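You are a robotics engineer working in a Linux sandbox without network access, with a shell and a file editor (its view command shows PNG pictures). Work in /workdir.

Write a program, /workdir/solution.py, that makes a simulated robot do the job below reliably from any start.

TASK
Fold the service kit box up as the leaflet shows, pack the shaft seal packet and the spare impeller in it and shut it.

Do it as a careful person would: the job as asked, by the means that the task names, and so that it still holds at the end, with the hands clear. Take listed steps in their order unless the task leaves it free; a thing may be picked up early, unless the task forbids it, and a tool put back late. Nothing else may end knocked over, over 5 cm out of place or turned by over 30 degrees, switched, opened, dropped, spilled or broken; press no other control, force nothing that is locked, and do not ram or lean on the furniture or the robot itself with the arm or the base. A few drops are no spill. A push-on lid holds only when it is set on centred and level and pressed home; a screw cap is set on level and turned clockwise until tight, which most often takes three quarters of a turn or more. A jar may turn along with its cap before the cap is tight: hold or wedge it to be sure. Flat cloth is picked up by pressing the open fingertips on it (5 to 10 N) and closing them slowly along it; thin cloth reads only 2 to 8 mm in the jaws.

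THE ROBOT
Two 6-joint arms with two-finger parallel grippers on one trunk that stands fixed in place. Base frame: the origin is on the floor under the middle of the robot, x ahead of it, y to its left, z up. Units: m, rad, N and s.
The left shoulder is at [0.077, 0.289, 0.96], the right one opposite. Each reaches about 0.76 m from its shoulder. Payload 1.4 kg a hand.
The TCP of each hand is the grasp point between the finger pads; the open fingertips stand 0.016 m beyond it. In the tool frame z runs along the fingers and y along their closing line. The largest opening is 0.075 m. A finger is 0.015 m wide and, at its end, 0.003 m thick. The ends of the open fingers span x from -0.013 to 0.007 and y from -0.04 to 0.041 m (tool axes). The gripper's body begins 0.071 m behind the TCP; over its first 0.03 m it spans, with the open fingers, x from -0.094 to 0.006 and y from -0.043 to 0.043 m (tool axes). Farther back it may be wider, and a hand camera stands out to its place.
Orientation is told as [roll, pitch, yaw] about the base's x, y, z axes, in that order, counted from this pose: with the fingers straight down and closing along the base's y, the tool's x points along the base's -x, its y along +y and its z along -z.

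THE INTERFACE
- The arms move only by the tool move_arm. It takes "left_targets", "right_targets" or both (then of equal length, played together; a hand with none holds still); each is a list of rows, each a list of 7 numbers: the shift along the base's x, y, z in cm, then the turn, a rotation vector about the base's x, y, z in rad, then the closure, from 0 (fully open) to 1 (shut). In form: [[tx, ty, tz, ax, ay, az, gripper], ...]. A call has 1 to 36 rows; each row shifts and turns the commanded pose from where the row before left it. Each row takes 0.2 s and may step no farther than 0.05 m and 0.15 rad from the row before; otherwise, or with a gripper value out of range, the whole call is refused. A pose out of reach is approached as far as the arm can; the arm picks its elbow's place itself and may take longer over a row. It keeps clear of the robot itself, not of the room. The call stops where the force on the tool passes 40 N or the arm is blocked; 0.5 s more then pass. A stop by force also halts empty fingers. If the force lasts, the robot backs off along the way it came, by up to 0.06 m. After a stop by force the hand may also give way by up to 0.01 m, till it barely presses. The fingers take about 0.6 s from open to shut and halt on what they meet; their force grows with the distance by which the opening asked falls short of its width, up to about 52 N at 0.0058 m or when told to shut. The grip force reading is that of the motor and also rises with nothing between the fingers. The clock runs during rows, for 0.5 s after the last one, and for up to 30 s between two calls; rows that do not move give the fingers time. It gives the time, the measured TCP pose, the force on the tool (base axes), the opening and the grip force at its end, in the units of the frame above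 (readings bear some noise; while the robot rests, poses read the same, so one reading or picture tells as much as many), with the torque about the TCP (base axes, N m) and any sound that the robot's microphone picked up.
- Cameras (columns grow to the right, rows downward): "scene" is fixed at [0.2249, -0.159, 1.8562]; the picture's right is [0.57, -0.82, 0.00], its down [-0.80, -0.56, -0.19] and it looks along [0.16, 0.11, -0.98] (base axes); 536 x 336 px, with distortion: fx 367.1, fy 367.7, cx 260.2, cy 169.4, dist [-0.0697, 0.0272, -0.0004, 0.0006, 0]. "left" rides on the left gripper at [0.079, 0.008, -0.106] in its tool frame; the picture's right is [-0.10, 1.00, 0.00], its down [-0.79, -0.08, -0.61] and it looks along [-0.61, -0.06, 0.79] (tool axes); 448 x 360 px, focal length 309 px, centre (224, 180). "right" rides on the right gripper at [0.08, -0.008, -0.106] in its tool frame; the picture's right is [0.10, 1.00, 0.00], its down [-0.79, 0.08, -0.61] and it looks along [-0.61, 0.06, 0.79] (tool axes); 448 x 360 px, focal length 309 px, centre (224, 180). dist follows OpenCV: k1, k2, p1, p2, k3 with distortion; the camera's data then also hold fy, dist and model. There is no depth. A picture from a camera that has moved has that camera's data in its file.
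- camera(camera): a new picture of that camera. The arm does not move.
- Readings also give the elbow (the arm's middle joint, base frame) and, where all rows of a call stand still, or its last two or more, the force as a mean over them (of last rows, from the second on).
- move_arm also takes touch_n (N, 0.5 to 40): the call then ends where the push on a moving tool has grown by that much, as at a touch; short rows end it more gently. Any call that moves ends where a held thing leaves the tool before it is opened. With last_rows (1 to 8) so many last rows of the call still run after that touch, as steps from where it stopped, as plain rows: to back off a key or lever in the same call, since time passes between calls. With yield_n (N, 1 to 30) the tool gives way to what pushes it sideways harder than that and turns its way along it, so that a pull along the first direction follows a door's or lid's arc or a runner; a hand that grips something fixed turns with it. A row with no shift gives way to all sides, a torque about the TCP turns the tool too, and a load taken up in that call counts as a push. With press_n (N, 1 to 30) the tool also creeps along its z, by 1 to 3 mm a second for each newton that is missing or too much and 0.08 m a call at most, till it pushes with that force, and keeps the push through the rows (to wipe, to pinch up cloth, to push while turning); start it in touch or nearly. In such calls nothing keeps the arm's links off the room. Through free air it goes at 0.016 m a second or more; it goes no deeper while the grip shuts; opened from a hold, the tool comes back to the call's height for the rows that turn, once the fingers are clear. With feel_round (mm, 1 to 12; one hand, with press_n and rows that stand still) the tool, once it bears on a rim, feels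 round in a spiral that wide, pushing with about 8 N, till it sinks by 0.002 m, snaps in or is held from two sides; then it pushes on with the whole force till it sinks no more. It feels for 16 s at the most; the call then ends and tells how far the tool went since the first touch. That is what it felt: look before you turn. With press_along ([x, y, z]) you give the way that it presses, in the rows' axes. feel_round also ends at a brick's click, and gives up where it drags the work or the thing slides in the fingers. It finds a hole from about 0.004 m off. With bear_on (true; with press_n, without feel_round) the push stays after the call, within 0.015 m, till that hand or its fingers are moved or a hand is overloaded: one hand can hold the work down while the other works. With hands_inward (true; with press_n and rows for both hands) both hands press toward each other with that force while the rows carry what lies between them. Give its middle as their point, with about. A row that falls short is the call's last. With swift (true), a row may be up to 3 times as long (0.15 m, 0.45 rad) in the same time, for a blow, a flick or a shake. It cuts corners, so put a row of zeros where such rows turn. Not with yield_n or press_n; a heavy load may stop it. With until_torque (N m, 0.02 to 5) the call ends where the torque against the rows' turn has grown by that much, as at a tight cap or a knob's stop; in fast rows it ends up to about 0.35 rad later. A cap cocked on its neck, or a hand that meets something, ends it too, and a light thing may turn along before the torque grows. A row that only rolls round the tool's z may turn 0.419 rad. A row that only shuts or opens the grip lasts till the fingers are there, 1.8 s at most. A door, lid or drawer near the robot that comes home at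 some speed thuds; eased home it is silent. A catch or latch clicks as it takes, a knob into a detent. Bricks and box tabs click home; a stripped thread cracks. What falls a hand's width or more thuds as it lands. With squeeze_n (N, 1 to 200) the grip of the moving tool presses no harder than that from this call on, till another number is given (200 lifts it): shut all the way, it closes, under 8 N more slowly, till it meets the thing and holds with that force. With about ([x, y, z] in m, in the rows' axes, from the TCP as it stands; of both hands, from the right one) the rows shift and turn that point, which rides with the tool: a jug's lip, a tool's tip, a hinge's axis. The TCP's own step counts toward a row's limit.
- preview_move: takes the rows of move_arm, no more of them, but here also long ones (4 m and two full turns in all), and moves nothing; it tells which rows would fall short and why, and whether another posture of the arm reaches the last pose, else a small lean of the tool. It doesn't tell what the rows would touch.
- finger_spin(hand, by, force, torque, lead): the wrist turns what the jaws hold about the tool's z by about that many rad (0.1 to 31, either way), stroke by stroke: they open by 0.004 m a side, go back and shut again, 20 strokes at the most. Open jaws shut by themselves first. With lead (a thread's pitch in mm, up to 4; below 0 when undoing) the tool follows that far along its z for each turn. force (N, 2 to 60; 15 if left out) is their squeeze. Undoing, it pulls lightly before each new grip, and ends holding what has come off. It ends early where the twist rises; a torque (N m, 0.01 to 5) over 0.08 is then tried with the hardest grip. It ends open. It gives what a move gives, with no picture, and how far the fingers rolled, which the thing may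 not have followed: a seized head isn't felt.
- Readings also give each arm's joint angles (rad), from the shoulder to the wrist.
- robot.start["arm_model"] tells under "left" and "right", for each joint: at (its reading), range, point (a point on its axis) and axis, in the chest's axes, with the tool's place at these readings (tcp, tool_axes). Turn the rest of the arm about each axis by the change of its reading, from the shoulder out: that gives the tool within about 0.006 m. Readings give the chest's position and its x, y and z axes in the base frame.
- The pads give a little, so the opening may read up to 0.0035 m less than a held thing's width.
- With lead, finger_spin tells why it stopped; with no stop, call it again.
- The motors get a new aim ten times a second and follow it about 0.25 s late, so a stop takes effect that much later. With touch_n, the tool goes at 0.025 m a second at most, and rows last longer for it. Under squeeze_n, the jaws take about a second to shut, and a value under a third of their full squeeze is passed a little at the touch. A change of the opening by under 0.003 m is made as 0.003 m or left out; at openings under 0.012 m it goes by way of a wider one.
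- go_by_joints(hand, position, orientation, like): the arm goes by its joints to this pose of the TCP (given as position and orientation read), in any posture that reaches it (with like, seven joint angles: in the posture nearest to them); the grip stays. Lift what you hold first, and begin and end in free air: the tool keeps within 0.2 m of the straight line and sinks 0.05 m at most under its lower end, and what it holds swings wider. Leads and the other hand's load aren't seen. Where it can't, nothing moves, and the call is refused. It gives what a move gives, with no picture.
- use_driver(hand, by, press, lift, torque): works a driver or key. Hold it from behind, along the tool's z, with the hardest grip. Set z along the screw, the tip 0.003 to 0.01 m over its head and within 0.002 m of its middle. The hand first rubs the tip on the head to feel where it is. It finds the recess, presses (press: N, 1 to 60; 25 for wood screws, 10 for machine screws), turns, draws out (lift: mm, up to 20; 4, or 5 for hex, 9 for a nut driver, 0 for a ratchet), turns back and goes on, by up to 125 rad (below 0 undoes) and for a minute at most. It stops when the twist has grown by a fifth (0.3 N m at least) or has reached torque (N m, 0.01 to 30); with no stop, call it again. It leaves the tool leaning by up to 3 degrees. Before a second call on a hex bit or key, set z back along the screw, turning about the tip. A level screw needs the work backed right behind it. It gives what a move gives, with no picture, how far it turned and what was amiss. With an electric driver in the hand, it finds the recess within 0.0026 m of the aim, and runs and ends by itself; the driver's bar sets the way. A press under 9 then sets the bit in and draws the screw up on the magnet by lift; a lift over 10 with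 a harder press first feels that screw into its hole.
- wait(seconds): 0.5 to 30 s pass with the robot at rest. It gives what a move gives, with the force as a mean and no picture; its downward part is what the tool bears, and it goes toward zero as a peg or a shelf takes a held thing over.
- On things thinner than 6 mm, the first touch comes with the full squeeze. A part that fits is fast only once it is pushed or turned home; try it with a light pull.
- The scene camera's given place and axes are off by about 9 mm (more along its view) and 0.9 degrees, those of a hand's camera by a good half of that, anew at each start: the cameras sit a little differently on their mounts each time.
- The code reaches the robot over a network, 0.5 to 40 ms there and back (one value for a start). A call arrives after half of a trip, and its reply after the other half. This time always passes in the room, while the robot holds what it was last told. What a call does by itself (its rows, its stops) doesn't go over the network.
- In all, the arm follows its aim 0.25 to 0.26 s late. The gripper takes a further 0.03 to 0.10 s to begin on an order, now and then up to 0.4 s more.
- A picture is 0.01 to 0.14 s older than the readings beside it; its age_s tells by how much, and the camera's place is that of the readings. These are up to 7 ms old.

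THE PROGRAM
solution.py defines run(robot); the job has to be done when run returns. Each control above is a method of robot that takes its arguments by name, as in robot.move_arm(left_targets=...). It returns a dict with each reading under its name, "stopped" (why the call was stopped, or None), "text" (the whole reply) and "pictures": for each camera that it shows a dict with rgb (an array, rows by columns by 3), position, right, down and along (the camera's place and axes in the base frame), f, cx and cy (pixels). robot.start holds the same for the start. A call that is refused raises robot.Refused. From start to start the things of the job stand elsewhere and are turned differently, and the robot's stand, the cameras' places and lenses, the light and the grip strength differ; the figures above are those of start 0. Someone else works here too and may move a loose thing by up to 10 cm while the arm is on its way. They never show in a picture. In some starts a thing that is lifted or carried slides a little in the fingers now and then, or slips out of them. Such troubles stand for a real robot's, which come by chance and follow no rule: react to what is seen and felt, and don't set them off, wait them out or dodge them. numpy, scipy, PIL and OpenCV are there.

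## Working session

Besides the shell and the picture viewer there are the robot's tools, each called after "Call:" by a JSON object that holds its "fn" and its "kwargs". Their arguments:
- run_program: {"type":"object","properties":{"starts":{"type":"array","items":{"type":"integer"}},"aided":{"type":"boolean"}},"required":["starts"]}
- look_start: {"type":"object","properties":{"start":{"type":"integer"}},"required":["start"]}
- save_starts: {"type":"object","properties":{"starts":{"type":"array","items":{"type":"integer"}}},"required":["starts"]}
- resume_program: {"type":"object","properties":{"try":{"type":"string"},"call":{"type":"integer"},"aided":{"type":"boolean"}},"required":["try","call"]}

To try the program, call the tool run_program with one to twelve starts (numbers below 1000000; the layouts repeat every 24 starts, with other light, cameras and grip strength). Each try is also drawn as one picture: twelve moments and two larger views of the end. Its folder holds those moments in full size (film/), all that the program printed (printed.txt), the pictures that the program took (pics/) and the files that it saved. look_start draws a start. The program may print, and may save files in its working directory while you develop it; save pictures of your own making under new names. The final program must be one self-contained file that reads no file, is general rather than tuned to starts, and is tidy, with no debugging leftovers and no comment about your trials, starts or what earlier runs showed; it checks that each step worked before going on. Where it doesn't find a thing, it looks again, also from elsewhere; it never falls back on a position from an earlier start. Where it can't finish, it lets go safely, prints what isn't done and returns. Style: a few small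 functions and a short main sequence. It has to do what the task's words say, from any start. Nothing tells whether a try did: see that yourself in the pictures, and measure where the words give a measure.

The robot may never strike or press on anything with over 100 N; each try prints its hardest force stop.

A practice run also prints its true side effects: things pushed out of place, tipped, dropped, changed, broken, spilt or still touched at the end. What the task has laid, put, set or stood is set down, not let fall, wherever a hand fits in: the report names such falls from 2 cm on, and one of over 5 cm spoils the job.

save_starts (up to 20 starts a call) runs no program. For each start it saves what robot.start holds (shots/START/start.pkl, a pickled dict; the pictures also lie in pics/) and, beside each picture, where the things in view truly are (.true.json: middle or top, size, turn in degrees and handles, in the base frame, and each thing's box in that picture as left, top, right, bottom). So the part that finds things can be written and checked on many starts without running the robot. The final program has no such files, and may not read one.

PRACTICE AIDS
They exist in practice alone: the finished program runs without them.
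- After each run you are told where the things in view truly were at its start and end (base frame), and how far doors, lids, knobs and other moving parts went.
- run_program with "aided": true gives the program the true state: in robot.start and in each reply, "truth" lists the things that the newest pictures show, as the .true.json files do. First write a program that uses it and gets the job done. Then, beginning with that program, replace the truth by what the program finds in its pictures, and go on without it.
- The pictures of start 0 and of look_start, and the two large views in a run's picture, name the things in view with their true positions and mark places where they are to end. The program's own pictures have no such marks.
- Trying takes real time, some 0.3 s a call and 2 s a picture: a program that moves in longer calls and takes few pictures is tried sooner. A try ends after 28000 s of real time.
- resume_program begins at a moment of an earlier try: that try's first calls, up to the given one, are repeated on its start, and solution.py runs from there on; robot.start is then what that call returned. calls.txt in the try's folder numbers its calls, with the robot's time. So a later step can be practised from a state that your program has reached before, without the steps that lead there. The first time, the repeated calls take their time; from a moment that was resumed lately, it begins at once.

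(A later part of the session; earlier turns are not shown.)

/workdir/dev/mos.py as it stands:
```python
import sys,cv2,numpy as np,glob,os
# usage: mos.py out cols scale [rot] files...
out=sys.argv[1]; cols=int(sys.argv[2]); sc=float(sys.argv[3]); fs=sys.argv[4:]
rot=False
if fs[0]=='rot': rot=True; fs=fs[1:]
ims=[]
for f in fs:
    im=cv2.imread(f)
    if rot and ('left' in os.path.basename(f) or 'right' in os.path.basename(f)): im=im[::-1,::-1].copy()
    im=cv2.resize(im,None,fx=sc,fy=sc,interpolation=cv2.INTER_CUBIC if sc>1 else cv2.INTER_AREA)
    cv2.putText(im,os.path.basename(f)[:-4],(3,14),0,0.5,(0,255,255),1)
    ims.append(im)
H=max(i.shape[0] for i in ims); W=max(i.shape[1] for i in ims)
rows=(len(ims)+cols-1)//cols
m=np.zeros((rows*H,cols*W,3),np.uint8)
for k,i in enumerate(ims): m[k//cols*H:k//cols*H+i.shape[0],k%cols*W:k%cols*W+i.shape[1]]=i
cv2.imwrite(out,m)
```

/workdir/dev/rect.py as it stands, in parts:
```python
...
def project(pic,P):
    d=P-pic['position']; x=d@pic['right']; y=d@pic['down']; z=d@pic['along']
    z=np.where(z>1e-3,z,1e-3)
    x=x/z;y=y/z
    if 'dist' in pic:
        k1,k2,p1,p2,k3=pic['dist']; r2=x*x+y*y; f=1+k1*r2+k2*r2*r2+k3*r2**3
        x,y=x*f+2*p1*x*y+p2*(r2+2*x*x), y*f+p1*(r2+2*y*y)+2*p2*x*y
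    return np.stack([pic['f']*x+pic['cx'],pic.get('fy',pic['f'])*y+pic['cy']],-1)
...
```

```bash
cd /workdir; python3 -c "
import pickle,numpy as np
for s in range(29,486,24):
    st=pickle.load(open(f'shots/{s}/start.pkl','rb')); p=st['pictures']['scene']
    print(s,p['position'],p['f'],round(p['f']/np.linalg.norm(p['position']-[0.4,0.08,0.74])), st['pictures']['left']['f'],st['pictures']['right']['f'])
"
```

```text
29 [ 0.3082 -0.2058  1.842 ] 359.1 314 309.1 309.1
53 [ 0.3918 -0.277   1.8235] 315.9 277 309.1 309.1
77 [ 0.4212 -0.3269  2.1723] 421.8 283 309.1 309.1
101 [ 0.3144 -0.0593  1.836 ] 379.3 342 309.1 309.1
125 [ 0.5636 -0.2601  1.8051] 318.9 282 309.1 309.1
149 [ 0.0684 -0.2475  2.1597] 425.6 285 309.1 309.1
173 [ 0.346  -0.4791  2.1237] 425.6 285 309.1 309.1
197 [-0.0123 -0.1404  2.0557] 425.6 305 309.1 309.1
221 [ 0.3925 -0.3148  1.7635] 308.0 281 309.1 309.1
245 [ 0.3307 -0.1422  1.8553] 361.1 317 309.1 309.1
269 [0.1161 0.0174 1.8094] 391.6 353 309.1 309.1
293 [ 0.5684 -0.407   2.0891] 424.5 294 309.1 309.1
317 [ 0.2098 -0.1736  1.8385] 332.7 291 309.1 309.1
341 [0.2718 0.0036 1.7833] 411.3 390 309.1 309.1
365 [ 0.3168 -0.4226  2.1045] 425.6 292 309.1 309.1
389 [ 0.3255 -0.2613  1.7899] 333.1 301 309.1 309.1
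413 [ 0.2873 -0.1089  1.8573] 323.0 284 309.1 309.1
437 [ 0.2489 -0.3429  2.1312] 425.6 291 309.1 309.1
461 [ 0.477  -0.2183  1.8321] 298.9 263 309.1 309.1
485 [ 0.0745 -0.2517  2.1599] 425.6 285 309.1 309.1
```

```bash
cd /workdir; cat > dev/lib.py <<'E'
import numpy as np, os, time, sys, pickle, cv2
from scipy.spatial.transform import Rotation as Rot, Slerp
np.set_printoptions(precision=4,suppress=True,linewidth=200)
R0=np.diag([-1.,1,-1])
D=np.pi/180
def ori(r): return Rot.from_euler('xyz',r).as_matrix()@R0
def rpy(R): return Rot.from_matrix(R@R0).as_euler('xyz')
def rot(axis,a): 
    axis=np.array(axis,float); return Rot.from_rotvec(axis/np.linalg.norm(axis)*a).as_matrix()
def rv(R): return Rot.from_matrix(R).as_rotvec()
def unit(v): v=np.array(v,float); return v/np.linalg.norm(v)
def frame(z,x):
    z=unit(z); x=np.array(x,float); x=unit(x-z*(x@z)); return np.stack([x,np.cross(z,x),z],1)
def rodr(a,t):
    K=np.array([[0,-a[2],a[1]],[a[2],0,-a[0]],[-a[1],a[0],0]]); return np.eye(3)+np.sin(t)*K+(1-np.cos(t))*K@K
class Kin:
    def __init__(s,start,h):
        m=start['arm_model'][h]; I=[0,1,3,4,5,6]
        c=np.array(start['chest position'])
        s.at=np.array(m['at'])[I]; s.rng=np.array(m['range'])[I]; s.pt=np.array(m['point'])[I]+c
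        s.ax=np.array(m['axis'])[I]; s.ax/=np.linalg.norm(s.ax,axis=1)[:,None]
        s.tcp=np.array(m['tcp'])+c; s.R=np.array(m['tool_axes']).T
    def fk(s,q,full=False):
        R=np.eye(3);t=np.zeros(3);A=[];P=[]
        for i in range(6):
            a=R@s.ax[i];p=R@s.pt[i]+t;A.append(a);P.append(p)
            Q=rodr(a,q[i]-s.at[i]);R=Q@R;t=Q@(t-p)+p
        p=R@s.tcp+t
        if full: return p,R@s.R,np.array(A),np.array(P)
        return p,R@s.R
    def ik(s,p,R,q0=None,it=60):
        q=np.array(s.at if q0 is None else q0,float)
        for _ in range(it):
            p1,R1,A,P=s.fk(q,True)
            e=np.r_[p-p1,0.2*rv(R@R1.T)]
            if np.linalg.norm(e)<2e-4: break
            J=np.vstack([np.cross(A,p1-P).T,0.2*A.T])
            dq=J.T@np.linalg.solve(J@J.T+1e-4*np.eye(6),e)
            q=np.clip(q+dq*min(1,0.4/np.abs(dq).max()),s.rng[:,0],s.rng[:,1])
        return q,np.linalg.norm(e)
class Bot:
    def __init__(s,robot,cmd=None):
        s.r=robot; s.last=robot.start
        s.p={h:np.array(s.last[h+'_position']) for h in('left','right')}
        s.R={h:ori(s.last[h+'_orientation']) for h in('left','right')}
        s.g={h:float(np.clip(1-s.last[h+'_gripper_width']/0.075,0,1)) for h in('left','right')}
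        for h in s.g:
            if s.g[h]>0.97: s.g[h]=1.
        s.T={}; s.note(s.last); s.n=0
    def note(s,r):
        s.last=r
        for t in r.get('truth',[]) if isinstance(r.get('truth',[]),list) else r['truth']['things']: s.T[t['name'].replace('service kit box ','')]=t
    def pos(s,h): return np.array(s.last[h+'_position'])
    def ori(s,h): return ori(s.last[h+'_orientation'])
    def force(s,h): return np.array(s.last.get(h+'_mean force',s.last[h+'_contact_force']))
    def sync(s,h): s.p[h]=s.pos(h); s.R[h]=s.ori(h)
    def path(s,left=None,right=None,v=0.15,w=0.6,hold=0,**kw):
        """each: list of (p,R,g) waypoints (None = keep)"""
        W={h:x for h,x in(('left',left),('right',right)) if x is not None}
        for h in W:
            if isinstance(W[h],tuple): W[h]=[W[h]]
        n=max(len(x) for x in W.values()); rows={h:[] for h in W}
        for i in range(n):
            seg={};k=1
            for h,x in W.items():
                p,R,g=(tuple(x[min(i,len(x)-1)])+(None,None))[:3]
                p=s.p[h] if p is None else np.array(p,float); R=s.R[h] if R is None else R; g=s.g[h] if g is None else g
                seg[h]=(p-s.p[h],rv(R@s.R[h].T),s.g[h],g)
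                k=max(k,int(np.ceil(np.linalg.norm(seg[h][0])/(v*0.2)-1e-6)),int(np.ceil(np.linalg.norm(seg[h][1])/(w*0.2)-1e-6)))
                s.p[h],s.R[h],s.g[h]=p,R,g
            for h,(dp,dr,g0,g1) in seg.items():
                rows[h]+=[[*map(float,dp*100/k),*map(float,dr/k),float(np.clip(g0+(g1-g0)*(j+1)/k,0,1))] for j in range(k)]
        for h in W: rows[h]+=[[0,0,0,0,0,0,float(s.g[h])]]*hold
        N=len(next(iter(rows.values())))
        for i in range(0,N,36):
            r=s.r.move_arm(**{h+'_targets':x[i:i+36] for h,x in rows.items()},**kw); s.note(r); s.n+=1
            odd=[l for l in r['text'].split('\n') if not l.startswith(('left_','right_','clock','chest','left joints','right joints'))]
            if odd: print('   !',s.n,odd)
            if r['stopped'] or 'out of reach' in r['text']:
                print('   stopped:',r['stopped'])
                for h in W: s.sync(h)
                break
        return r
    def cam(s,c):
        r=s.r.camera(camera=c); s.note(r); s.n+=1; return r['pictures'][c]
    def box(s):
        b=s.T['service kit box']; return np.array(b['centre']),b['yaw']
    def angles(s): return ' '.join(f"{''.join(w[0] for w in n.split())}={t['now']:.0f}" for n,t in s.T.items() if 'now' in t)
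    def show(s,tag='',hands=('left','right')):
        print(f"[{s.n}] {tag} t={s.last['clock']}",*[f"{h[0]}: p{s.pos(h)} e{(1000*(s.pos(h)-s.p[h])).round(1)} er{(rv(s.ori(h)@s.R[h].T)/D).round(1)} F{s.force(h).round(1)} w{s.last[h+'_gripper_width']}" for h in hands])
E
cat > solution.py <<'E'
import sys; sys.path.insert(0,'/workdir/dev')
from lib import *
def run(robot):
    t0=time.time()
    b=Bot(robot)
    print(type(robot.start.get('truth')), list(b.T))
    RL=frame([0,-0.75,-0.66],[0,0.66,-0.75])
    b.path(left=([0.36,0.03,0.96],RL),right=([0.36,-0.14,0.89],ori([0,0,0])),hold=2); b.show()
    b.cam('left'); b.cam('scene')
    for yaw,g in[(0,1),(90*D,0),(90*D,1),(135*D,0.5),(-45*D,0.5),(-70*D,0),(-70*D,1)]:
        b.path(right=(None,ori([0,0,yaw]),g),hold=4); b.show()
        b.cam('left')
        if g==1: b.cam('right')
    b.path(right=([0.45,-0.36,0.86],ori([0,0,-50*D]),1),hold=4); b.show(); b.cam('scene')
    b.path(right=(None,ori([0,0,40*D]),0),hold=4); b.show(); b.cam('scene')
    b.path(right=(None,ori([0,0,-50*D]),0),hold=4); b.show(); b.cam('scene')
    print(time.time()-t0)
E
```

```text
(no output)
```

Call:
{"fn": "run_program", "kwargs": {"starts": [9], "aided": true}}

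```text
start 9: the program ran to its end; ended at 38 s after 26 calls; force stops 0; side effects: none; picture: runs/006_start9/film.png
truly, at the start (base frame, m): service kit box middle [0.285, 0.142, 0.741], turned 40.0 degrees; shaft seal packet middle [0.557, -0.002, 0.749], turned -164.0 degrees; service kit box inside top [0.284, 0.143, 0.743], turned 40.0 degrees; spare impeller middle [0.445, -0.078, 0.748], turned -162.0 degrees; service kit box right side middle [0.372, 0.214, 0.741], turned to -0.0 degrees (shut 90.0, open 0.0); service kit box right back ear middle [0.307, 0.293, 0.741], turned to 0.0 degrees (shut 90.0, open 0.0); service kit box back wall middle [0.219, 0.221, 0.741], turned to -0.0 degrees (shut 90.0, open 0.0); service kit box left front ear middle [0.264, -0.009, 0.741], turned to -0.0 degrees (shut 90.0, open 0.0); service kit box right front ear middle [0.438, 0.135, 0.741], turned to -0.0 degrees (shut 90.0, open 0.0); service kit box inner wall middle [0.389, 0.017, 0.741], turned to -0.0 degrees (shut 90.0, open 0.0); service kit box right lid wing middle [0.233, 0.365, 0.741], turned to 0.0 degrees (shut 90.0, open 0.0); service kit box wall top middle [0.37, 0.04, 0.741], turned to -0.0 degrees (shut 90.0, open 0.0); service kit box front wall middle [0.351, 0.063, 0.741], turned to -0.0 degrees (shut 90.0, open 0.0); service kit box lid middle [0.157, 0.297, 0.741], turned to 0.0 degrees (shut 90.0, open 0.0); service kit box left side middle [0.198, 0.07, 0.741], turned to -0.0 degrees (shut 90.0, open 0.0); service kit box left back ear middle [0.133, 0.149, 0.741], turned to 0.0 degrees (shut 90.0, open 0.0)
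truly, at the end (base frame, m): service kit box middle [0.285, 0.142, 0.741], turned 40.0 degrees; shaft seal packet middle [0.557, -0.002, 0.749], turned -164.0 degrees; service kit box inside top [0.284, 0.143, 0.743], turned 40.0 degrees; spare impeller middle [0.445, -0.078, 0.748], turned -162.0 degrees; service kit box wall top middle [0.37, 0.04, 0.741], turned to -0.0 degrees (shut 90.0, open 0.0); service kit box inner wall middle [0.389, 0.017, 0.741], turned to -0.0 degrees (shut 90.0, open 0.0); service kit box front wall middle [0.351, 0.063, 0.741], turned to -0.0 degrees (shut 90.0, open 0.0); service kit box left front ear middle [0.264, -0.009, 0.741], turned to -0.0 degrees (shut 90.0, open 0.0); service kit box right front ear middle [0.438, 0.135, 0.741], turned to -0.0 degrees (shut 90.0, open 0.0); service kit box left side middle [0.198, 0.07, 0.741], turned to -0.0 degrees (shut 90.0, open 0.0); service kit box right side middle [0.372, 0.214, 0.741], turned to -0.0 degrees (shut 90.0, open 0.0); service kit box back wall middle [0.219, 0.221, 0.741], turned to -0.0 degrees (shut 90.0, open 0.0); service kit box left back ear middle [0.133, 0.149, 0.741], turned to 0.0 degrees (shut 90.0, open 0.0); service kit box right back ear middle [0.307, 0.293, 0.741], turned to 0.0 degrees (shut 90.0, open 0.0); service kit box lid middle [0.157, 0.297, 0.741], turned to 0.0 degrees (shut 90.0, open 0.0); service kit box left lid wing middle [0.076, 0.234, 0.741], turned to 0.0 degrees (shut 90.0, open 0.0)
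truly, parts that move: service kit box right side turns from 90 (shut) to 0 (open) degrees: -0 at the start, -0 to -0 on the way, -0 at the end; service kit box right back ear turns from 90 (shut) to 0 (open) degrees: 0 at the start, 0 to 0 on the way, 0 at the end; service kit box back wall turns from 90 (shut) to 0 (open) degrees: -0 at the start, -0 to -0 on the way, -0 at the end; service kit box left front ear turns from 90 (shut) to 0 (open) degrees: -0 at the start, -0 to -0 on the way, -0 at the end; service kit box right front ear turns from 90 (shut) to 0 (open) degrees: -0 at the start, -0 to -0 on the way, -0 at the end; service kit box inner wall turns from 90 (shut) to 0 (open) degrees: -0 at the start, -0 to -0 on the way, -0 at the end; service kit box right lid wing turns from 90 (shut) to 0 (open) degrees: 0 at the start, 0 to 0 on the way, 0 at the end; service kit box wall top turns from 90 (shut) to 0 (open) degrees: -0 at the start, -0 to -0 on the way, -0 at the end
<class 'list'> ['service kit box', 'shaft seal packet', 'inside', 'spare impeller', 'right side', 'right back ear', 'back wall', 'left front ear', 'right front ear', 'inner wall', 'right lid wing', 'wall top', 'front wall', 'lid', 'left side', 'left back ear']
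[1]  t=4.0 l: p[0.3577 0.035  0.9596] e[-2.3  5.  -0.4] er[0.5 0.5 0.6] F[-2.8  1.1 -0.9] w0.075 r: p[ 0.3589 -0.1392  0.894 ] e[-1.1  0.8  4. ] er[ 0.3 -0.2  0. ] F[-1.2  0.   0.7] w0.075
[4]  t=6.0 l: p[0.3577 0.035  0.9597] e[-2.3  5.  -0.3] er[0.5 0.5 0.6] F[-1.7  0.9 -0.2] w0.075 r: p[ 0.3595 -0.1393  0.8932] e[-0.5  0.7  3.2] er[ 0.4 -0.2 -0.1] F[-0.2  0.4  0.7] w0.0
[7]  t=10.2 l: p[0.3578 0.0348 0.9598] e[-2.2  4.8 -0.2] er[0.5 0.4 0.6] F[-1.3  0.7 -0.2] w0.075 r: p[ 0.3611 -0.142   0.8886] e[ 1.1 -2.  -1.4] er[-0.2  0.5 -0.6] F[2.9 1.3 0.3] w0.075
[9]  t=12.2 l: p[0.3578 0.0347 0.9598] e[-2.2  4.7 -0.2] er[0.5 0.4 0.6] F[-1.5  1.  -0.4] w0.075 r: p[ 0.361  -0.1421  0.8886] e[ 1.  -2.1 -1.4] er[-0.2  0.5 -0.6] F[ 1.2  0.5 -0.2] w0.0
[12]  t=15.1 l: p[0.3579 0.0346 0.9599] e[-2.1  4.6 -0.1] er[0.5 0.4 0.6] F[-1.5  0.7 -0.1] w0.075 r: p[ 0.3618 -0.141   0.8887] e[ 1.8 -1.  -1.3] er[-0.2  0.6 -0.4] F[2.7 2.1 0. ] w0.0381
[14]  t=21.9 l: p[0.358  0.0343 0.9601] e[-2.   4.3  0.1] er[0.5 0.4 0.5] F[-1.6  0.6  0.1] w0.075 r: p[ 0.3602 -0.14    0.8883] e[ 0.2  0.  -1.7] er[-0.2  0.6  0.3] F[2.5 1.4 0.2] w0.0381
[16]  t=24.1 l: p[0.358  0.0342 0.9601] e[-2.   4.2  0.1] er[0.5 0.3 0.5] F[-1.2  0.7 -0. ] w0.075 r: p[ 0.3605 -0.1393  0.8882] e[ 0.5  0.7 -1.8] er[-0.3  0.6  0.5] F[2.8 1.5 0.2] w0.0748
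[18]  t=26.1 l: p[0.3581 0.0342 0.9601] e[-1.9  4.2  0.1] er[0.5 0.3 0.5] F[-1.2  0.6  0. ] w0.075 r: p[ 0.3605 -0.1393  0.889 ] e[ 0.5  0.7 -1. ] er[-0.2  0.3  0.4] F[2.2 1.2 0. ] w0.0
[21]  t=29.1 l: p[0.3581 0.0341 0.9602] e[-1.9  4.1  0.2] er[0.5 0.3 0.5] F[-1.5  0.8 -0.1] w0.075 r: p[ 0.4503 -0.3613  0.8623] e[ 0.3 -1.3  2.3] er[-0.4 -0.4 -0.4] F[-4.7  1.1 -0.4] w0.0
[23]  t=33.3 l: p[0.3582 0.034  0.9602] e[-1.8  4.   0.2] er[0.3 0.3 0.4] F[-1.3  0.6 -0.1] w0.075 r: p[ 0.4501 -0.3617  0.8564] e[ 0.1 -1.7 -3.6] er[-0.1  0.7 -0.9] F[ 4.3 -0.2 -0.4] w0.0745
[25]  t=37.5 l: p[0.3582 0.0339 0.9603] e[-1.8  3.9  0.3] er[0.3 0.3 0.4] F[-1.   0.9 -0.2] w0.075 r: p[ 0.4506 -0.3593  0.8563] e[ 0.6  0.7 -3.7] er[0.  0.6 0.5] F[ 4.7 -0.8 -0.2] w0.0745
25.0314838886261
```

```bash
cd /workdir; python3 dev/mos.py dev/out/m.png 4 1 rot $(ls runs/006_start9/pics/*.png | grep -v 000_ | head -16)
```

```text
(no output)
```

View /workdir/dev/out/m.png

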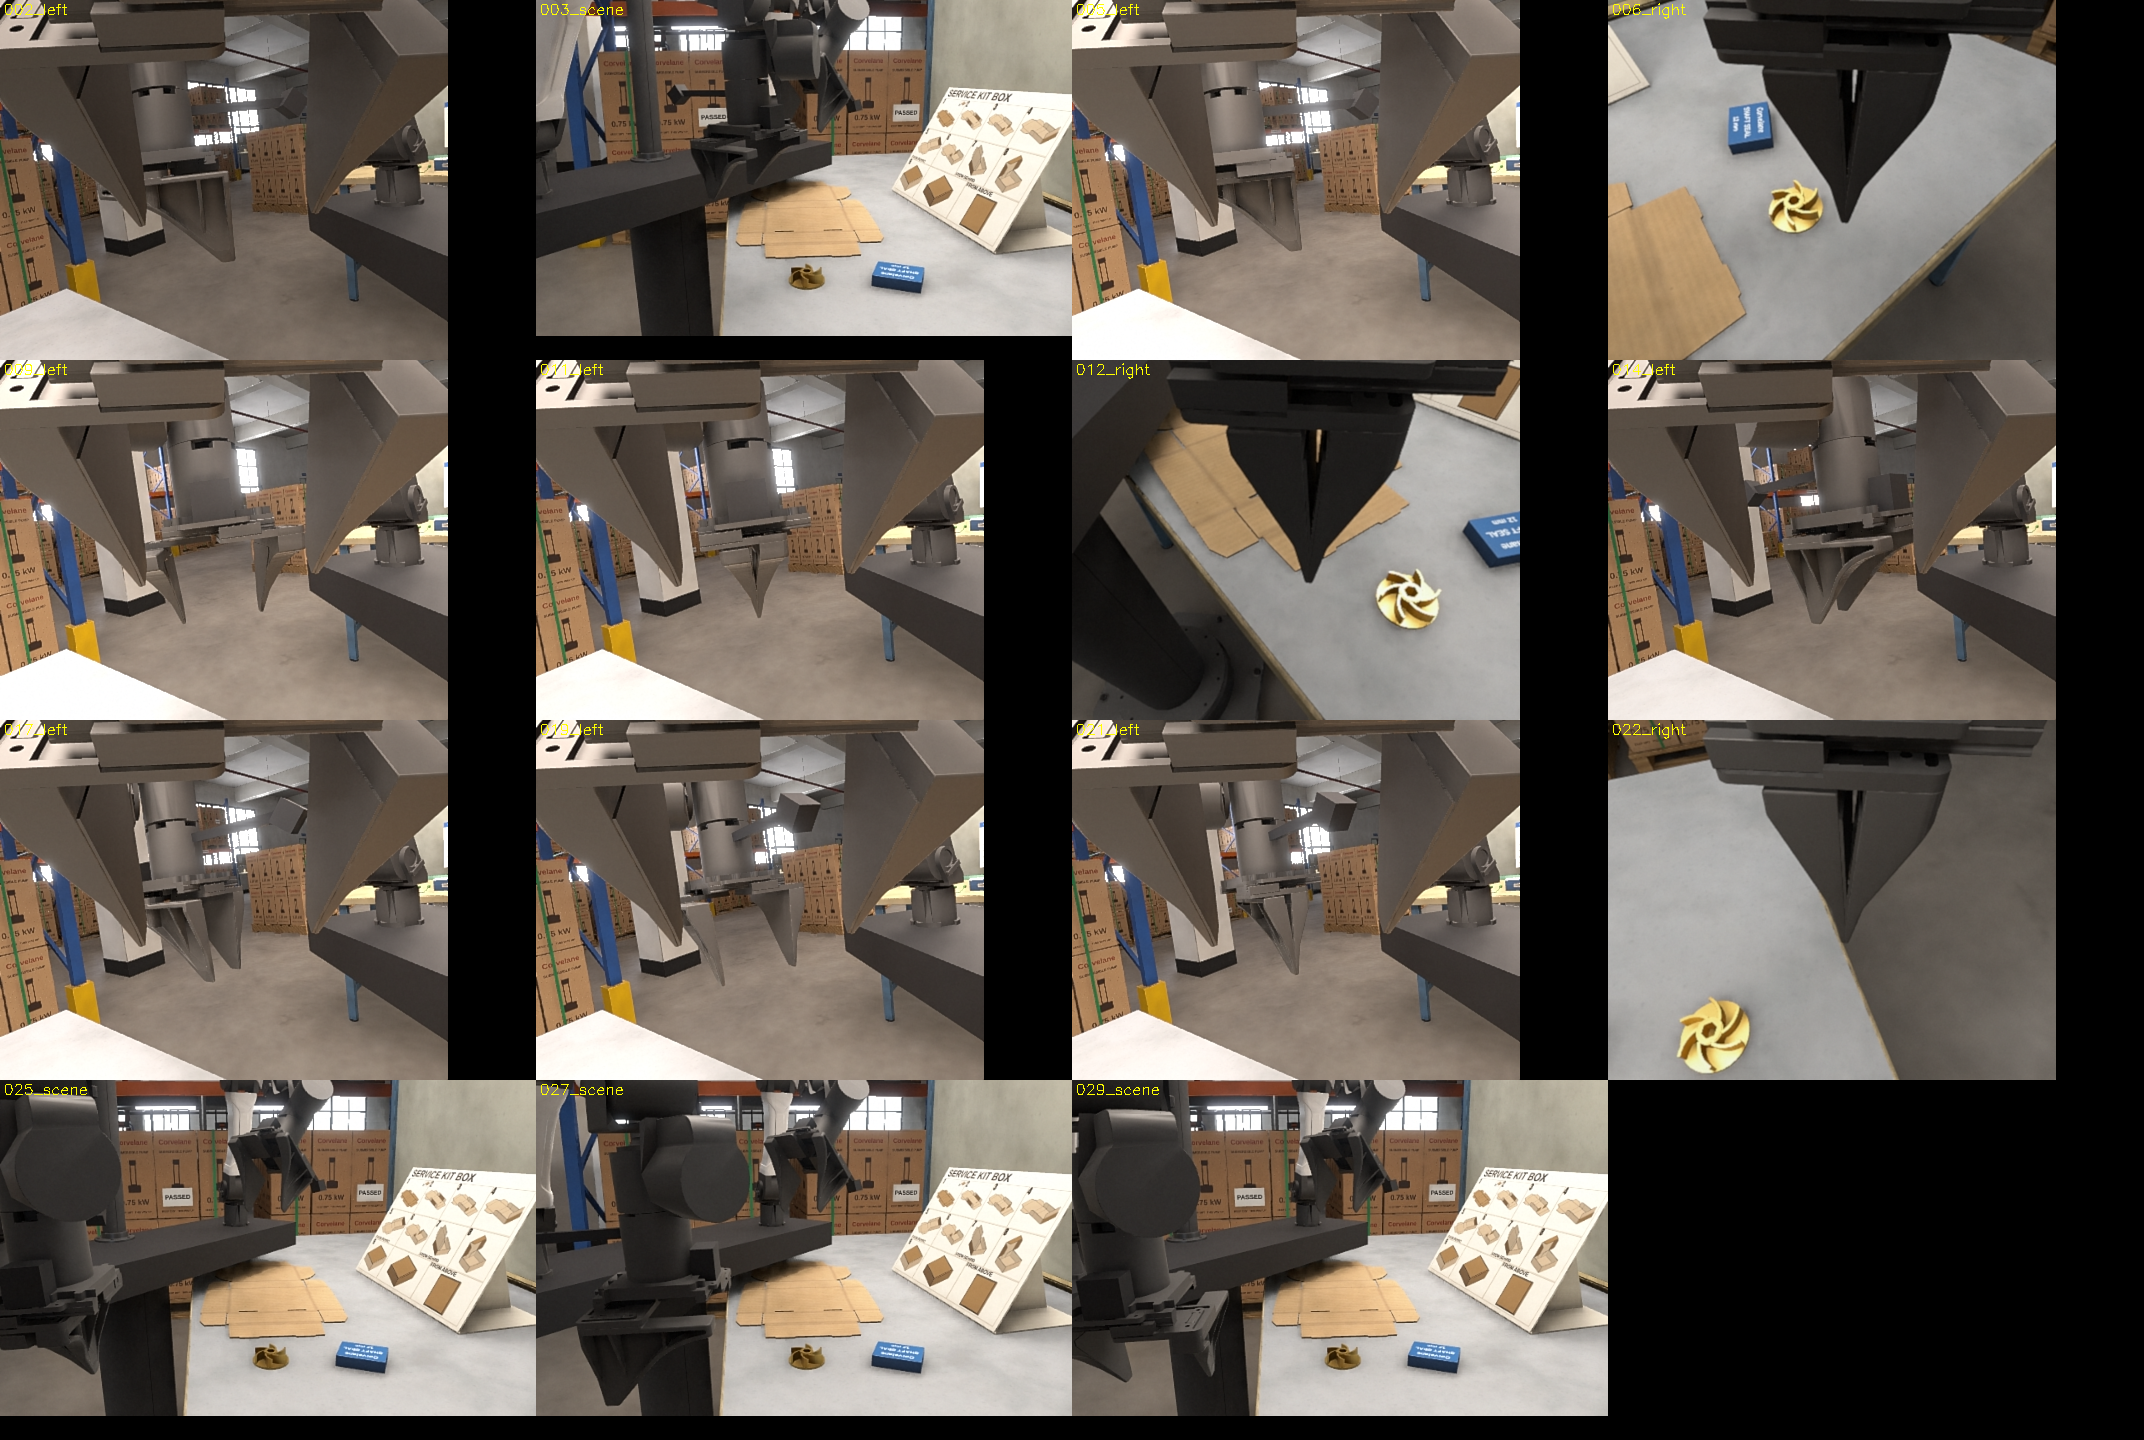

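```bash
cd /workdir; python3 - <<'E'
import cv2,numpy as np,json,sys
sys.path.insert(0,'dev')
from lib import *
from rect import project
ims=[]
for n,p,yaw in[('005',[0.3595,-0.1393,0.8932],0),('011',[0.361,-0.1421,0.8886],90)]:
    im=cv2.imread(f'runs/006_start9/pics/{n}_left.png'); pic={k:np.array(v) for k,v in json.load(open(f'runs/006_start9/pics/{n}_left.json')).items()}
    R=ori([0,0,yaw*D]); res=0.00025
    A,Z=np.meshgrid(np.arange(-0.11,0.11,res),np.arange(-0.19,0.04,res))
    ax=R[:,0] if yaw==0 else R[:,1]
    P=np.array(p)+A[...,None]*ax+Z[...,None]*R[:,2]
    uv=project(pic,P).astype(np.float32)
    o=cv2.remap(im,uv[...,0],uv[...,1],cv2.INTER_CUBIC)
    o=(255*(o/255)**0.7).astype(np.uint8)
    for a in np.arange(-0.1,0.11,0.02):
        for z in np.arange(-0.18,0.04,0.02): cv2.circle(o,(int((a+0.11)/res),int((z+0.19)/res)),2,(0,255,0) if abs(a)>1e-6 and abs(z)>1e-6 else (0,0,255),-1)
    ims.append(o)
cv2.imwrite('dev/out/a.png',np.hstack(ims))
E
```

```text
(no output)
```

View /workdir/dev/out/a.png

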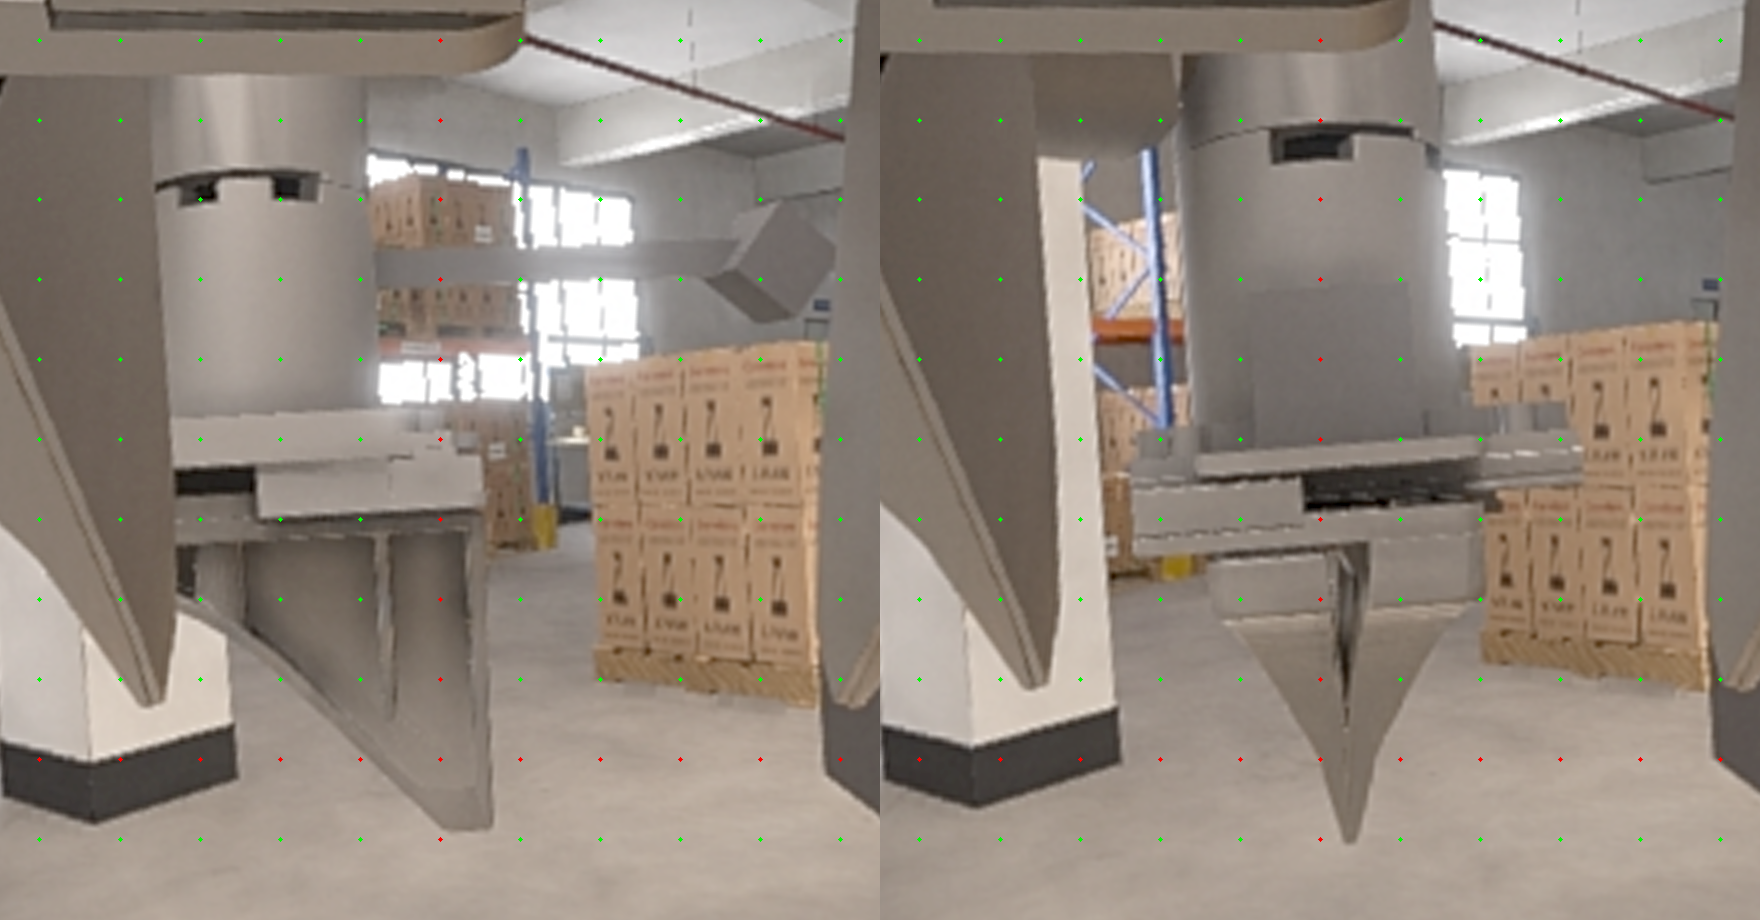

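```bash
cd /workdir; cat > solution.py <<'E'
import sys; sys.path.insert(0,'/workdir/dev')
from lib import *
def run(robot):
    b=Bot(robot)
    c,yaw=b.box(); c[2]=0.74; Q=rot([0,0,1],yaw*D)
    W=lambda x,y,z:c+Q@np.array([x,y,z])
    tip=lambda P,R:P-R[:,2]*0.016
    RR=Q@frame([0.0,0.5,-0.87],[-1,0,0]); RR=Q@frame([0.25,0.5,-0.83],[-0.5,-1,0])
    RL=Q@frame([0,0,-1],[0,1,0])@rot([0,0,1],0)
    for h,P,R in(('right',W(-0.03,-0.04,0),RR),('left',W(0.155,0,0),RL)):
        print(h,Kin(robot.start,h).ik(tip(P,R),R))
    b.path(left=(tip(W(0.16,0,0.12),RL),RL,1),right=(tip(W(-0.03,-0.04,0.12),RR),RR,1))
    b.path(left=(tip(W(0.16,0,0.03),RL),RL,1),right=(tip(W(-0.03,-0.04,0.03),RR),RR,1),hold=2); b.show()
    b.cam('left'); b.cam('right')
    for z in(0.015,0.01,0.005,0,-0.005,-0.01,-0.015):
        b.path(right=(tip(W(-0.03,-0.04,z),RR),),v=0.03,hold=3); b.show(f'z{z}',['right'])
    for z in(0.015,0.01,0.005,0,-0.004,-0.008):
        b.path(left=(tip(W(0.16,0,z),RL),),v=0.03,hold=3); b.show(f'z{z}',['left'])
    b.cam('left')
    for x in(0.15,0.145,0.14,0.135,0.13,0.125):
        b.path(left=(tip(W(x,0,-0.004),RL),),v=0.03,hold=3); b.show(f'x{x}',['left']); print(b.box(),b.angles())
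    b.cam('left')
    for z in(0.0,0.005,0.01,0.015,0.02):
        b.path(left=(tip(W(0.125-z*0.3,0,z),RL),),v=0.03,hold=3); b.show(f'z{z}',['left']); print(b.box(),b.angles())
    b.cam('left'); b.cam('scene'); print(b.box(),b.angles())
E
```

```text
(no output)
```

Call:
{"fn": "run_program", "kwargs": {"starts": [9], "aided": true}}

```text
start 9: the program ran to its end; ended at 39 s after 32 calls; force stops 0; side effects: kit box is still touched; picture: runs/007_start9/film.png
truly, at the start (base frame, m): service kit box middle [0.285, 0.142, 0.741], turned 40.0 degrees; shaft seal packet middle [0.557, -0.002, 0.749], turned -164.0 degrees; service kit box inside top [0.284, 0.143, 0.743], turned 40.0 degrees; spare impeller middle [0.445, -0.078, 0.748], turned -162.0 degrees; service kit box right side middle [0.372, 0.214, 0.741], turned to -0.0 degrees (shut 90.0, open 0.0); service kit box right back ear middle [0.307, 0.293, 0.741], turned to 0.0 degrees (shut 90.0, open 0.0); service kit box back wall middle [0.219, 0.221, 0.741], turned to -0.0 degrees (shut 90.0, open 0.0); service kit box left front ear middle [0.264, -0.009, 0.741], turned to -0.0 degrees (shut 90.0, open 0.0); service kit box right front ear middle [0.438, 0.135, 0.741], turned to -0.0 degrees (shut 90.0, open 0.0); service kit box inner wall middle [0.389, 0.017, 0.741], turned to -0.0 degrees (shut 90.0, open 0.0); service kit box right lid wing middle [0.233, 0.365, 0.741], turned to 0.0 degrees (shut 90.0, open 0.0); service kit box wall top middle [0.37, 0.04, 0.741], turned to -0.0 degrees (shut 90.0, open 0.0); service kit box front wall middle [0.351, 0.063, 0.741], turned to -0.0 degrees (shut 90.0, open 0.0); service kit box lid middle [0.157, 0.297,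 0.741], turned to 0.0 degrees (shut 90.0, open 0.0); service kit box left side middle [0.198, 0.07, 0.741], turned to -0.0 degrees (shut 90.0, open 0.0); service kit box left back ear middle [0.133, 0.149, 0.741], turned to 0.0 degrees (shut 90.0, open 0.0)
truly, at the end (base frame, m): service kit box middle [0.286, 0.148, 0.741], turned 40.0 degrees; shaft seal packet middle [0.557, -0.002, 0.749], turned -164.0 degrees; service kit box inside top [0.285, 0.15, 0.743], turned 40.0 degrees; spare impeller middle [0.445, -0.078, 0.748], turned -162.0 degrees; service kit box right side middle [0.373, 0.221, 0.741], turned to 0.0 degrees (shut 90.0, open 0.0); service kit box front wall middle [0.353, 0.069, 0.742], turned to 0.0 degrees (shut 90.0, open 0.0); service kit box wall top middle [0.372, 0.047, 0.742], turned to -0.0 degrees (shut 90.0, open 0.0); service kit box left front ear middle [0.266, -0.003, 0.742], turned to 0.0 degrees (shut 90.0, open 0.0); service kit box left side middle [0.2, 0.075, 0.742], turned to 0.0 degrees (shut 90.0, open 0.0); service kit box right front ear middle [0.439, 0.143, 0.742], turned to 0.0 degrees (shut 90.0, open 0.0); service kit box right back ear middle [0.306, 0.3, 0.742], turned to 0.0 degrees (shut 90.0, open 0.0); service kit box inner wall middle [0.391, 0.024, 0.742], turned to -0.0 degrees (shut 90.0, open 0.0); service kit box back wall middle [0.22, 0.227, 0.741], turned to 0.0 degrees (shut 90.0, open 0.0); service kit box left back ear middle [0.134, 0.154, 0.742], turned to 0.0 degrees (shut 90.0, open 0.0); service kit box right lid wing middle [0.232, 0.37, 0.742], turned to -0.0 degrees (shut 90.0, open 0.0); leaflet middle [0.555, 0.391, 0.873], turned -41.0 degrees
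truly, parts that move: service kit box right side turns from 90 (shut) to 0 (open) degrees: -0 at the start, -0 to 6.9 on the way, 0 at the end; service kit box right back ear turns from 90 (shut) to 0 (open) degrees: 0 at the start, 0 to 0 on the way, 0 at the end; service kit box back wall turns from 90 (shut) to 0 (open) degrees: -0 at the start, -0 to -0 on the way, 0 at the end; service kit box left front ear turns from 90 (shut) to 0 (open) degrees: -0 at the start, -0 to -0 on the way, 0 at the end; service kit box right front ear turns from 90 (shut) to 0 (open) degrees: -0 at the start, -0 to -0 on the way, 0 at the end; service kit box inner wall turns from 90 (shut) to 0 (open) degrees: -0 at the start, -0 to -0 on the way, -0 at the end; service kit box right lid wing turns from 90 (shut) to 0 (open) degrees: 0 at the start, 0 to 0 on the way, -0 at the end; service kit box wall top turns from 90 (shut) to 0 (open) degrees: -0 at the start, -0 to -0 on the way, -0 at the end
] w0.0
[17] z-0.008 t=23.7 l: p[0.411  0.2466 0.755 ] e[3.4 1.8 7. ] er[ 0.3 -0.8  0.5] F[-1.   0.4  4.3] w0.0
[19] x0.15 t=25.3 l: p[0.4102 0.2453 0.7554] e[10.3  6.9  3.4] er[ 0.9 -1.5  0.2] F[4.3 0.9 0.9] w0.0
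(array([0.286, 0.148, 0.741]), 40.0) rs=0 rbe=0 bw=0 lfe=0 rfe=0 iw=-0 rlw=-0 wt=-0 fw=0 l=0 ls=0 lbe=0
[20] x0.145 t=26.7 l: p[0.4088 0.2439 0.7554] e[12.7  8.7  3.4] er[ 1.4 -2.2  0.1] F[4.5 1.2 0.9] w0.0
(array([0.286, 0.148, 0.741]), 40.0) rs=0 rbe=0 bw=0 lfe=0 rfe=0 iw=-0 rlw=-0 wt=-0 fw=0 l=0 ls=0 lbe=0
[21] x0.14 t=28.0 l: p[0.4065 0.2417 0.7552] e[14.3  9.7  3.2] er[ 1.7 -2.5  0.1] F[4.  1.4 0.9] w0.0
(array([0.286, 0.148, 0.741]), 40.0) rs=0 rbe=0 bw=0 lfe=0 rfe=0 iw=-0 rlw=-0 wt=-0 fw=0 l=0 ls=0 lbe=0
[22] x0.135 t=29.4 l: p[0.4038 0.2383 0.7554] e[15.4  9.5  3.4] er[ 1.7 -2.5 -0. ] F[4.7 1.2 1.4] w0.0
(array([0.286, 0.148, 0.741]), 40.0) rs=0 rbe=0 bw=0 lfe=0 rfe=0 iw=-0 rlw=-0 wt=-0 fw=0 l=0 ls=0 lbe=0
[23] x0.13 t=30.7 l: p[0.3993 0.2341 0.7553] e[14.7  8.5  3.3] er[ 1.6 -2.7 -0.2] F[4.7 0.9 0.9] w0.0
(array([0.286, 0.148, 0.741]), 40.0) rs=0 rbe=0 bw=0 lfe=0 rfe=0 iw=-0 rlw=-0 wt=-0 fw=0 l=0 ls=0 lbe=0
[24] x0.125 t=32.0 l: p[0.3964 0.2311 0.7553] e[15.6  8.8  3.3] er[ 1.6 -2.8 -0.2] F[4.6 1.  1. ] w0.0
(array([0.286, 0.148, 0.741]), 40.0) rs=0 rbe=0 bw=0 lfe=0 rfe=0 iw=-0 rlw=-0 wt=-0 fw=0 l=0 ls=0 lbe=0
[26] z0.0 t=33.4 l: p[0.3958 0.231  0.7557] e[15.   8.7 -0.3] er[ 1.6 -2.7 -0.2] F[ 5.   1.5 -1.7] w0.0
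(array([0.286, 0.148, 0.741]), 40.0) rs=0 rbe=0 bw=0 lfe=0 rfe=0 iw=-0 rlw=-0 wt=-0 fw=0 l=0 ls=0 lbe=0
[27] z0.005 t=34.8 l: p[0.3953 0.231  0.7583] e[15.7  9.6 -2.7] er[ 1.5 -2.9  0. ] F[ 4.7  2.3 -2.3] w0.0
(array([0.286, 0.148, 0.741]), 40.0) rs=3 rbe=0 bw=0 lfe=0 rfe=0 iw=-0 rlw=-0 wt=-0 fw=0 l=0 ls=0 lbe=0
[28] z0.01 t=36.1 l: p[0.395  0.2308 0.7622] e[16.5 10.4 -3.8] er[ 1.5 -2.9  0. ] F[ 5.6  2.3 -3.5] w0.0
(array([0.286, 0.148, 0.741]), 40.0) rs=7 rbe=0 bw=0 lfe=0 rfe=0 iw=-0 rlw=-0 wt=-0 fw=0 l=0 ls=0 lbe=0
[29] z0.015 t=37.5 l: p[0.3838 0.2221 0.7681] e[ 6.5  2.6 -2.9] er[ 0.3 -0.8 -0.4] F[ 3.2 -0.4 -1.2] w0.0
(array([0.286, 0.148, 0.741]), 40.0) rs=0 rbe=0 bw=0 lfe=0 rfe=0 iw=-0 rlw=-0 wt=-0 fw=0 l=0 ls=0 lbe=0
[30] z0.02 t=38.8 l: p[0.3803 0.222  0.7722] e[ 4.1  3.5 -3.8] er[ 0.5 -0.3 -0.2] F[ 3.1 -0.3 -1.5] w0.0
(array([0.286, 0.148, 0.741]), 40.0) rs=0 rbe=0 bw=0 lfe=0 rfe=0 iw=-0 rlw=-0 wt=-0 fw=0 l=0 ls=0 lbe=0
(array([0.286, 0.148, 0.741]), 40.0) rs=0 rbe=0 bw=0 lfe=0 rfe=0 iw=-0 rlw=-0 wt=-0 fw=0 l=0 ls=0 lbe=0
```

```bash
cd /workdir; head -18 runs/007_start9/printed.txt | cut -c1-250; python3 dev/mos.py dev/out/m.png 3 1.2 rot $(ls runs/007_start9/pics/*.png | grep -v 000_ | head -16)
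```

```text
right (array([ 0.9341,  0.7282,  1.8407,  0.1634,  1.1291, -0.7781]), np.float64(8.148990788479918e-05))
left (array([ 0.2428,  0.7082,  1.8118,  0.6216,  1.5709, -0.6297]), np.float64(3.7700319785604695e-06))
[2]  t=5.3 l: p[0.4108 0.2468 0.7924] e[3.2 2.  6.4] er[ 0.2 -1.   0.7] F[ 0.5 -0.1  1.2] w0.0 r: p[0.2937 0.0854 0.79  ] e[3.9 2.  6.7] er[ 0.1 -0.6 -0.7] F[0.5 0.1 1.6] w0.0
[5] z0.015 t=7.1 r: p[0.2931 0.0845 0.7737] e[3.3 1.1 5.4] er[ 0.1 -0.4 -0.7] F[ 0.2 -0.2  1.9] w0.0
[6] z0.01 t=8.5 r: p[0.2935 0.0848 0.7695] e[3.7 1.4 6.2] er[ 0.1 -0.5 -0.7] F[ 0.1 -0.2  1.7] w0.0
[7] z0.005 t=9.8 r: p[0.2926 0.0842 0.7634] e[2.8 0.8 5.1] er[-0.1 -0.5 -0.7] F[-0.2 -0.1  1.4] w0.0
[8] z0 t=11.2 r: p[0.2931 0.0846 0.7612] e[3.3 1.2 7.9] er[ 0.1 -0.5 -0.8] F[ 0.2 -0.4  3.6] w0.0
[9] z-0.005 t=12.5 r: p[0.2934 0.0861 0.761 ] e[ 3.6  2.7 12.7] er[ 0.5 -0.7 -0.6] F[-0.5 -1.   4.4] w0.0
[10] z-0.01 t=13.9 r: p[0.2939 0.0884 0.7604] e[ 4.1  5.  17.1] er[ 1.1 -0.7 -0.5] F[-1.5 -2.1  6.2] w0.0
[11] z-0.015 t=15.2 r: p[0.2947 0.0906 0.7601] e[ 4.9  7.2 21.8] er[ 1.8 -0.7 -0.4] F[-2.6 -4.3  9.2] w0.0
[12] z0.015 t=17.0 l: p[0.4101 0.247  0.776 ] e[2.5 2.2 5. ] er[ 0.3 -0.8  0.6] F[-0.4 -0.1  1.6] w0.0
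[13] z0.01 t=18.3 l: p[0.4109 0.2467 0.7719] e[3.3 1.9 5.9] er[ 0.2 -0.9  0.6] F[-0.1 -0.   1.5] w0.0
[14] z0.005 t=19.7 l: p[0.4101 0.2465 0.7666] e[2.5 1.7 5.6] er[ 0.3 -0.8  0.5] F[0.1 0.4 1.5] w0.0
[15] z0 t=21.0 l: p[0.4109 0.2465 0.7613] e[3.3 1.7 5.3] er[ 0.2 -0.9  0.5] F[ 0.6 -0.   1.2] w0.0
[16] z-0.004 t=22.4 l: p[0.4113 0.2465 0.7578] e[3.7 1.7 5.8] er[ 0.2 -0.9  0.5] F[-0.1  0.2  1.8] w0.0
[17] z-0.008 t=23.7 l: p[0.411  0.2466 0.755 ] e[3.4 1.8 7. ] er[ 0.3 -0.8  0.5] F[-1.   0.4  4.3] w0.0
[19] x0.15 t=25.3 l: p[0.4102 0.2453 0.7554] e[10.3  6.9  3.4] er[ 0.9 -1.5  0.2] F[4.3 0.9 0.9] w0.0
(array([0.286, 0.148, 0.741]), 40.0) rs=0 rbe=0 bw=0 lfe=0 rfe=0 iw=-0 rlw=-0 wt=-0 fw=0 l=0 ls=0 lbe=0
```

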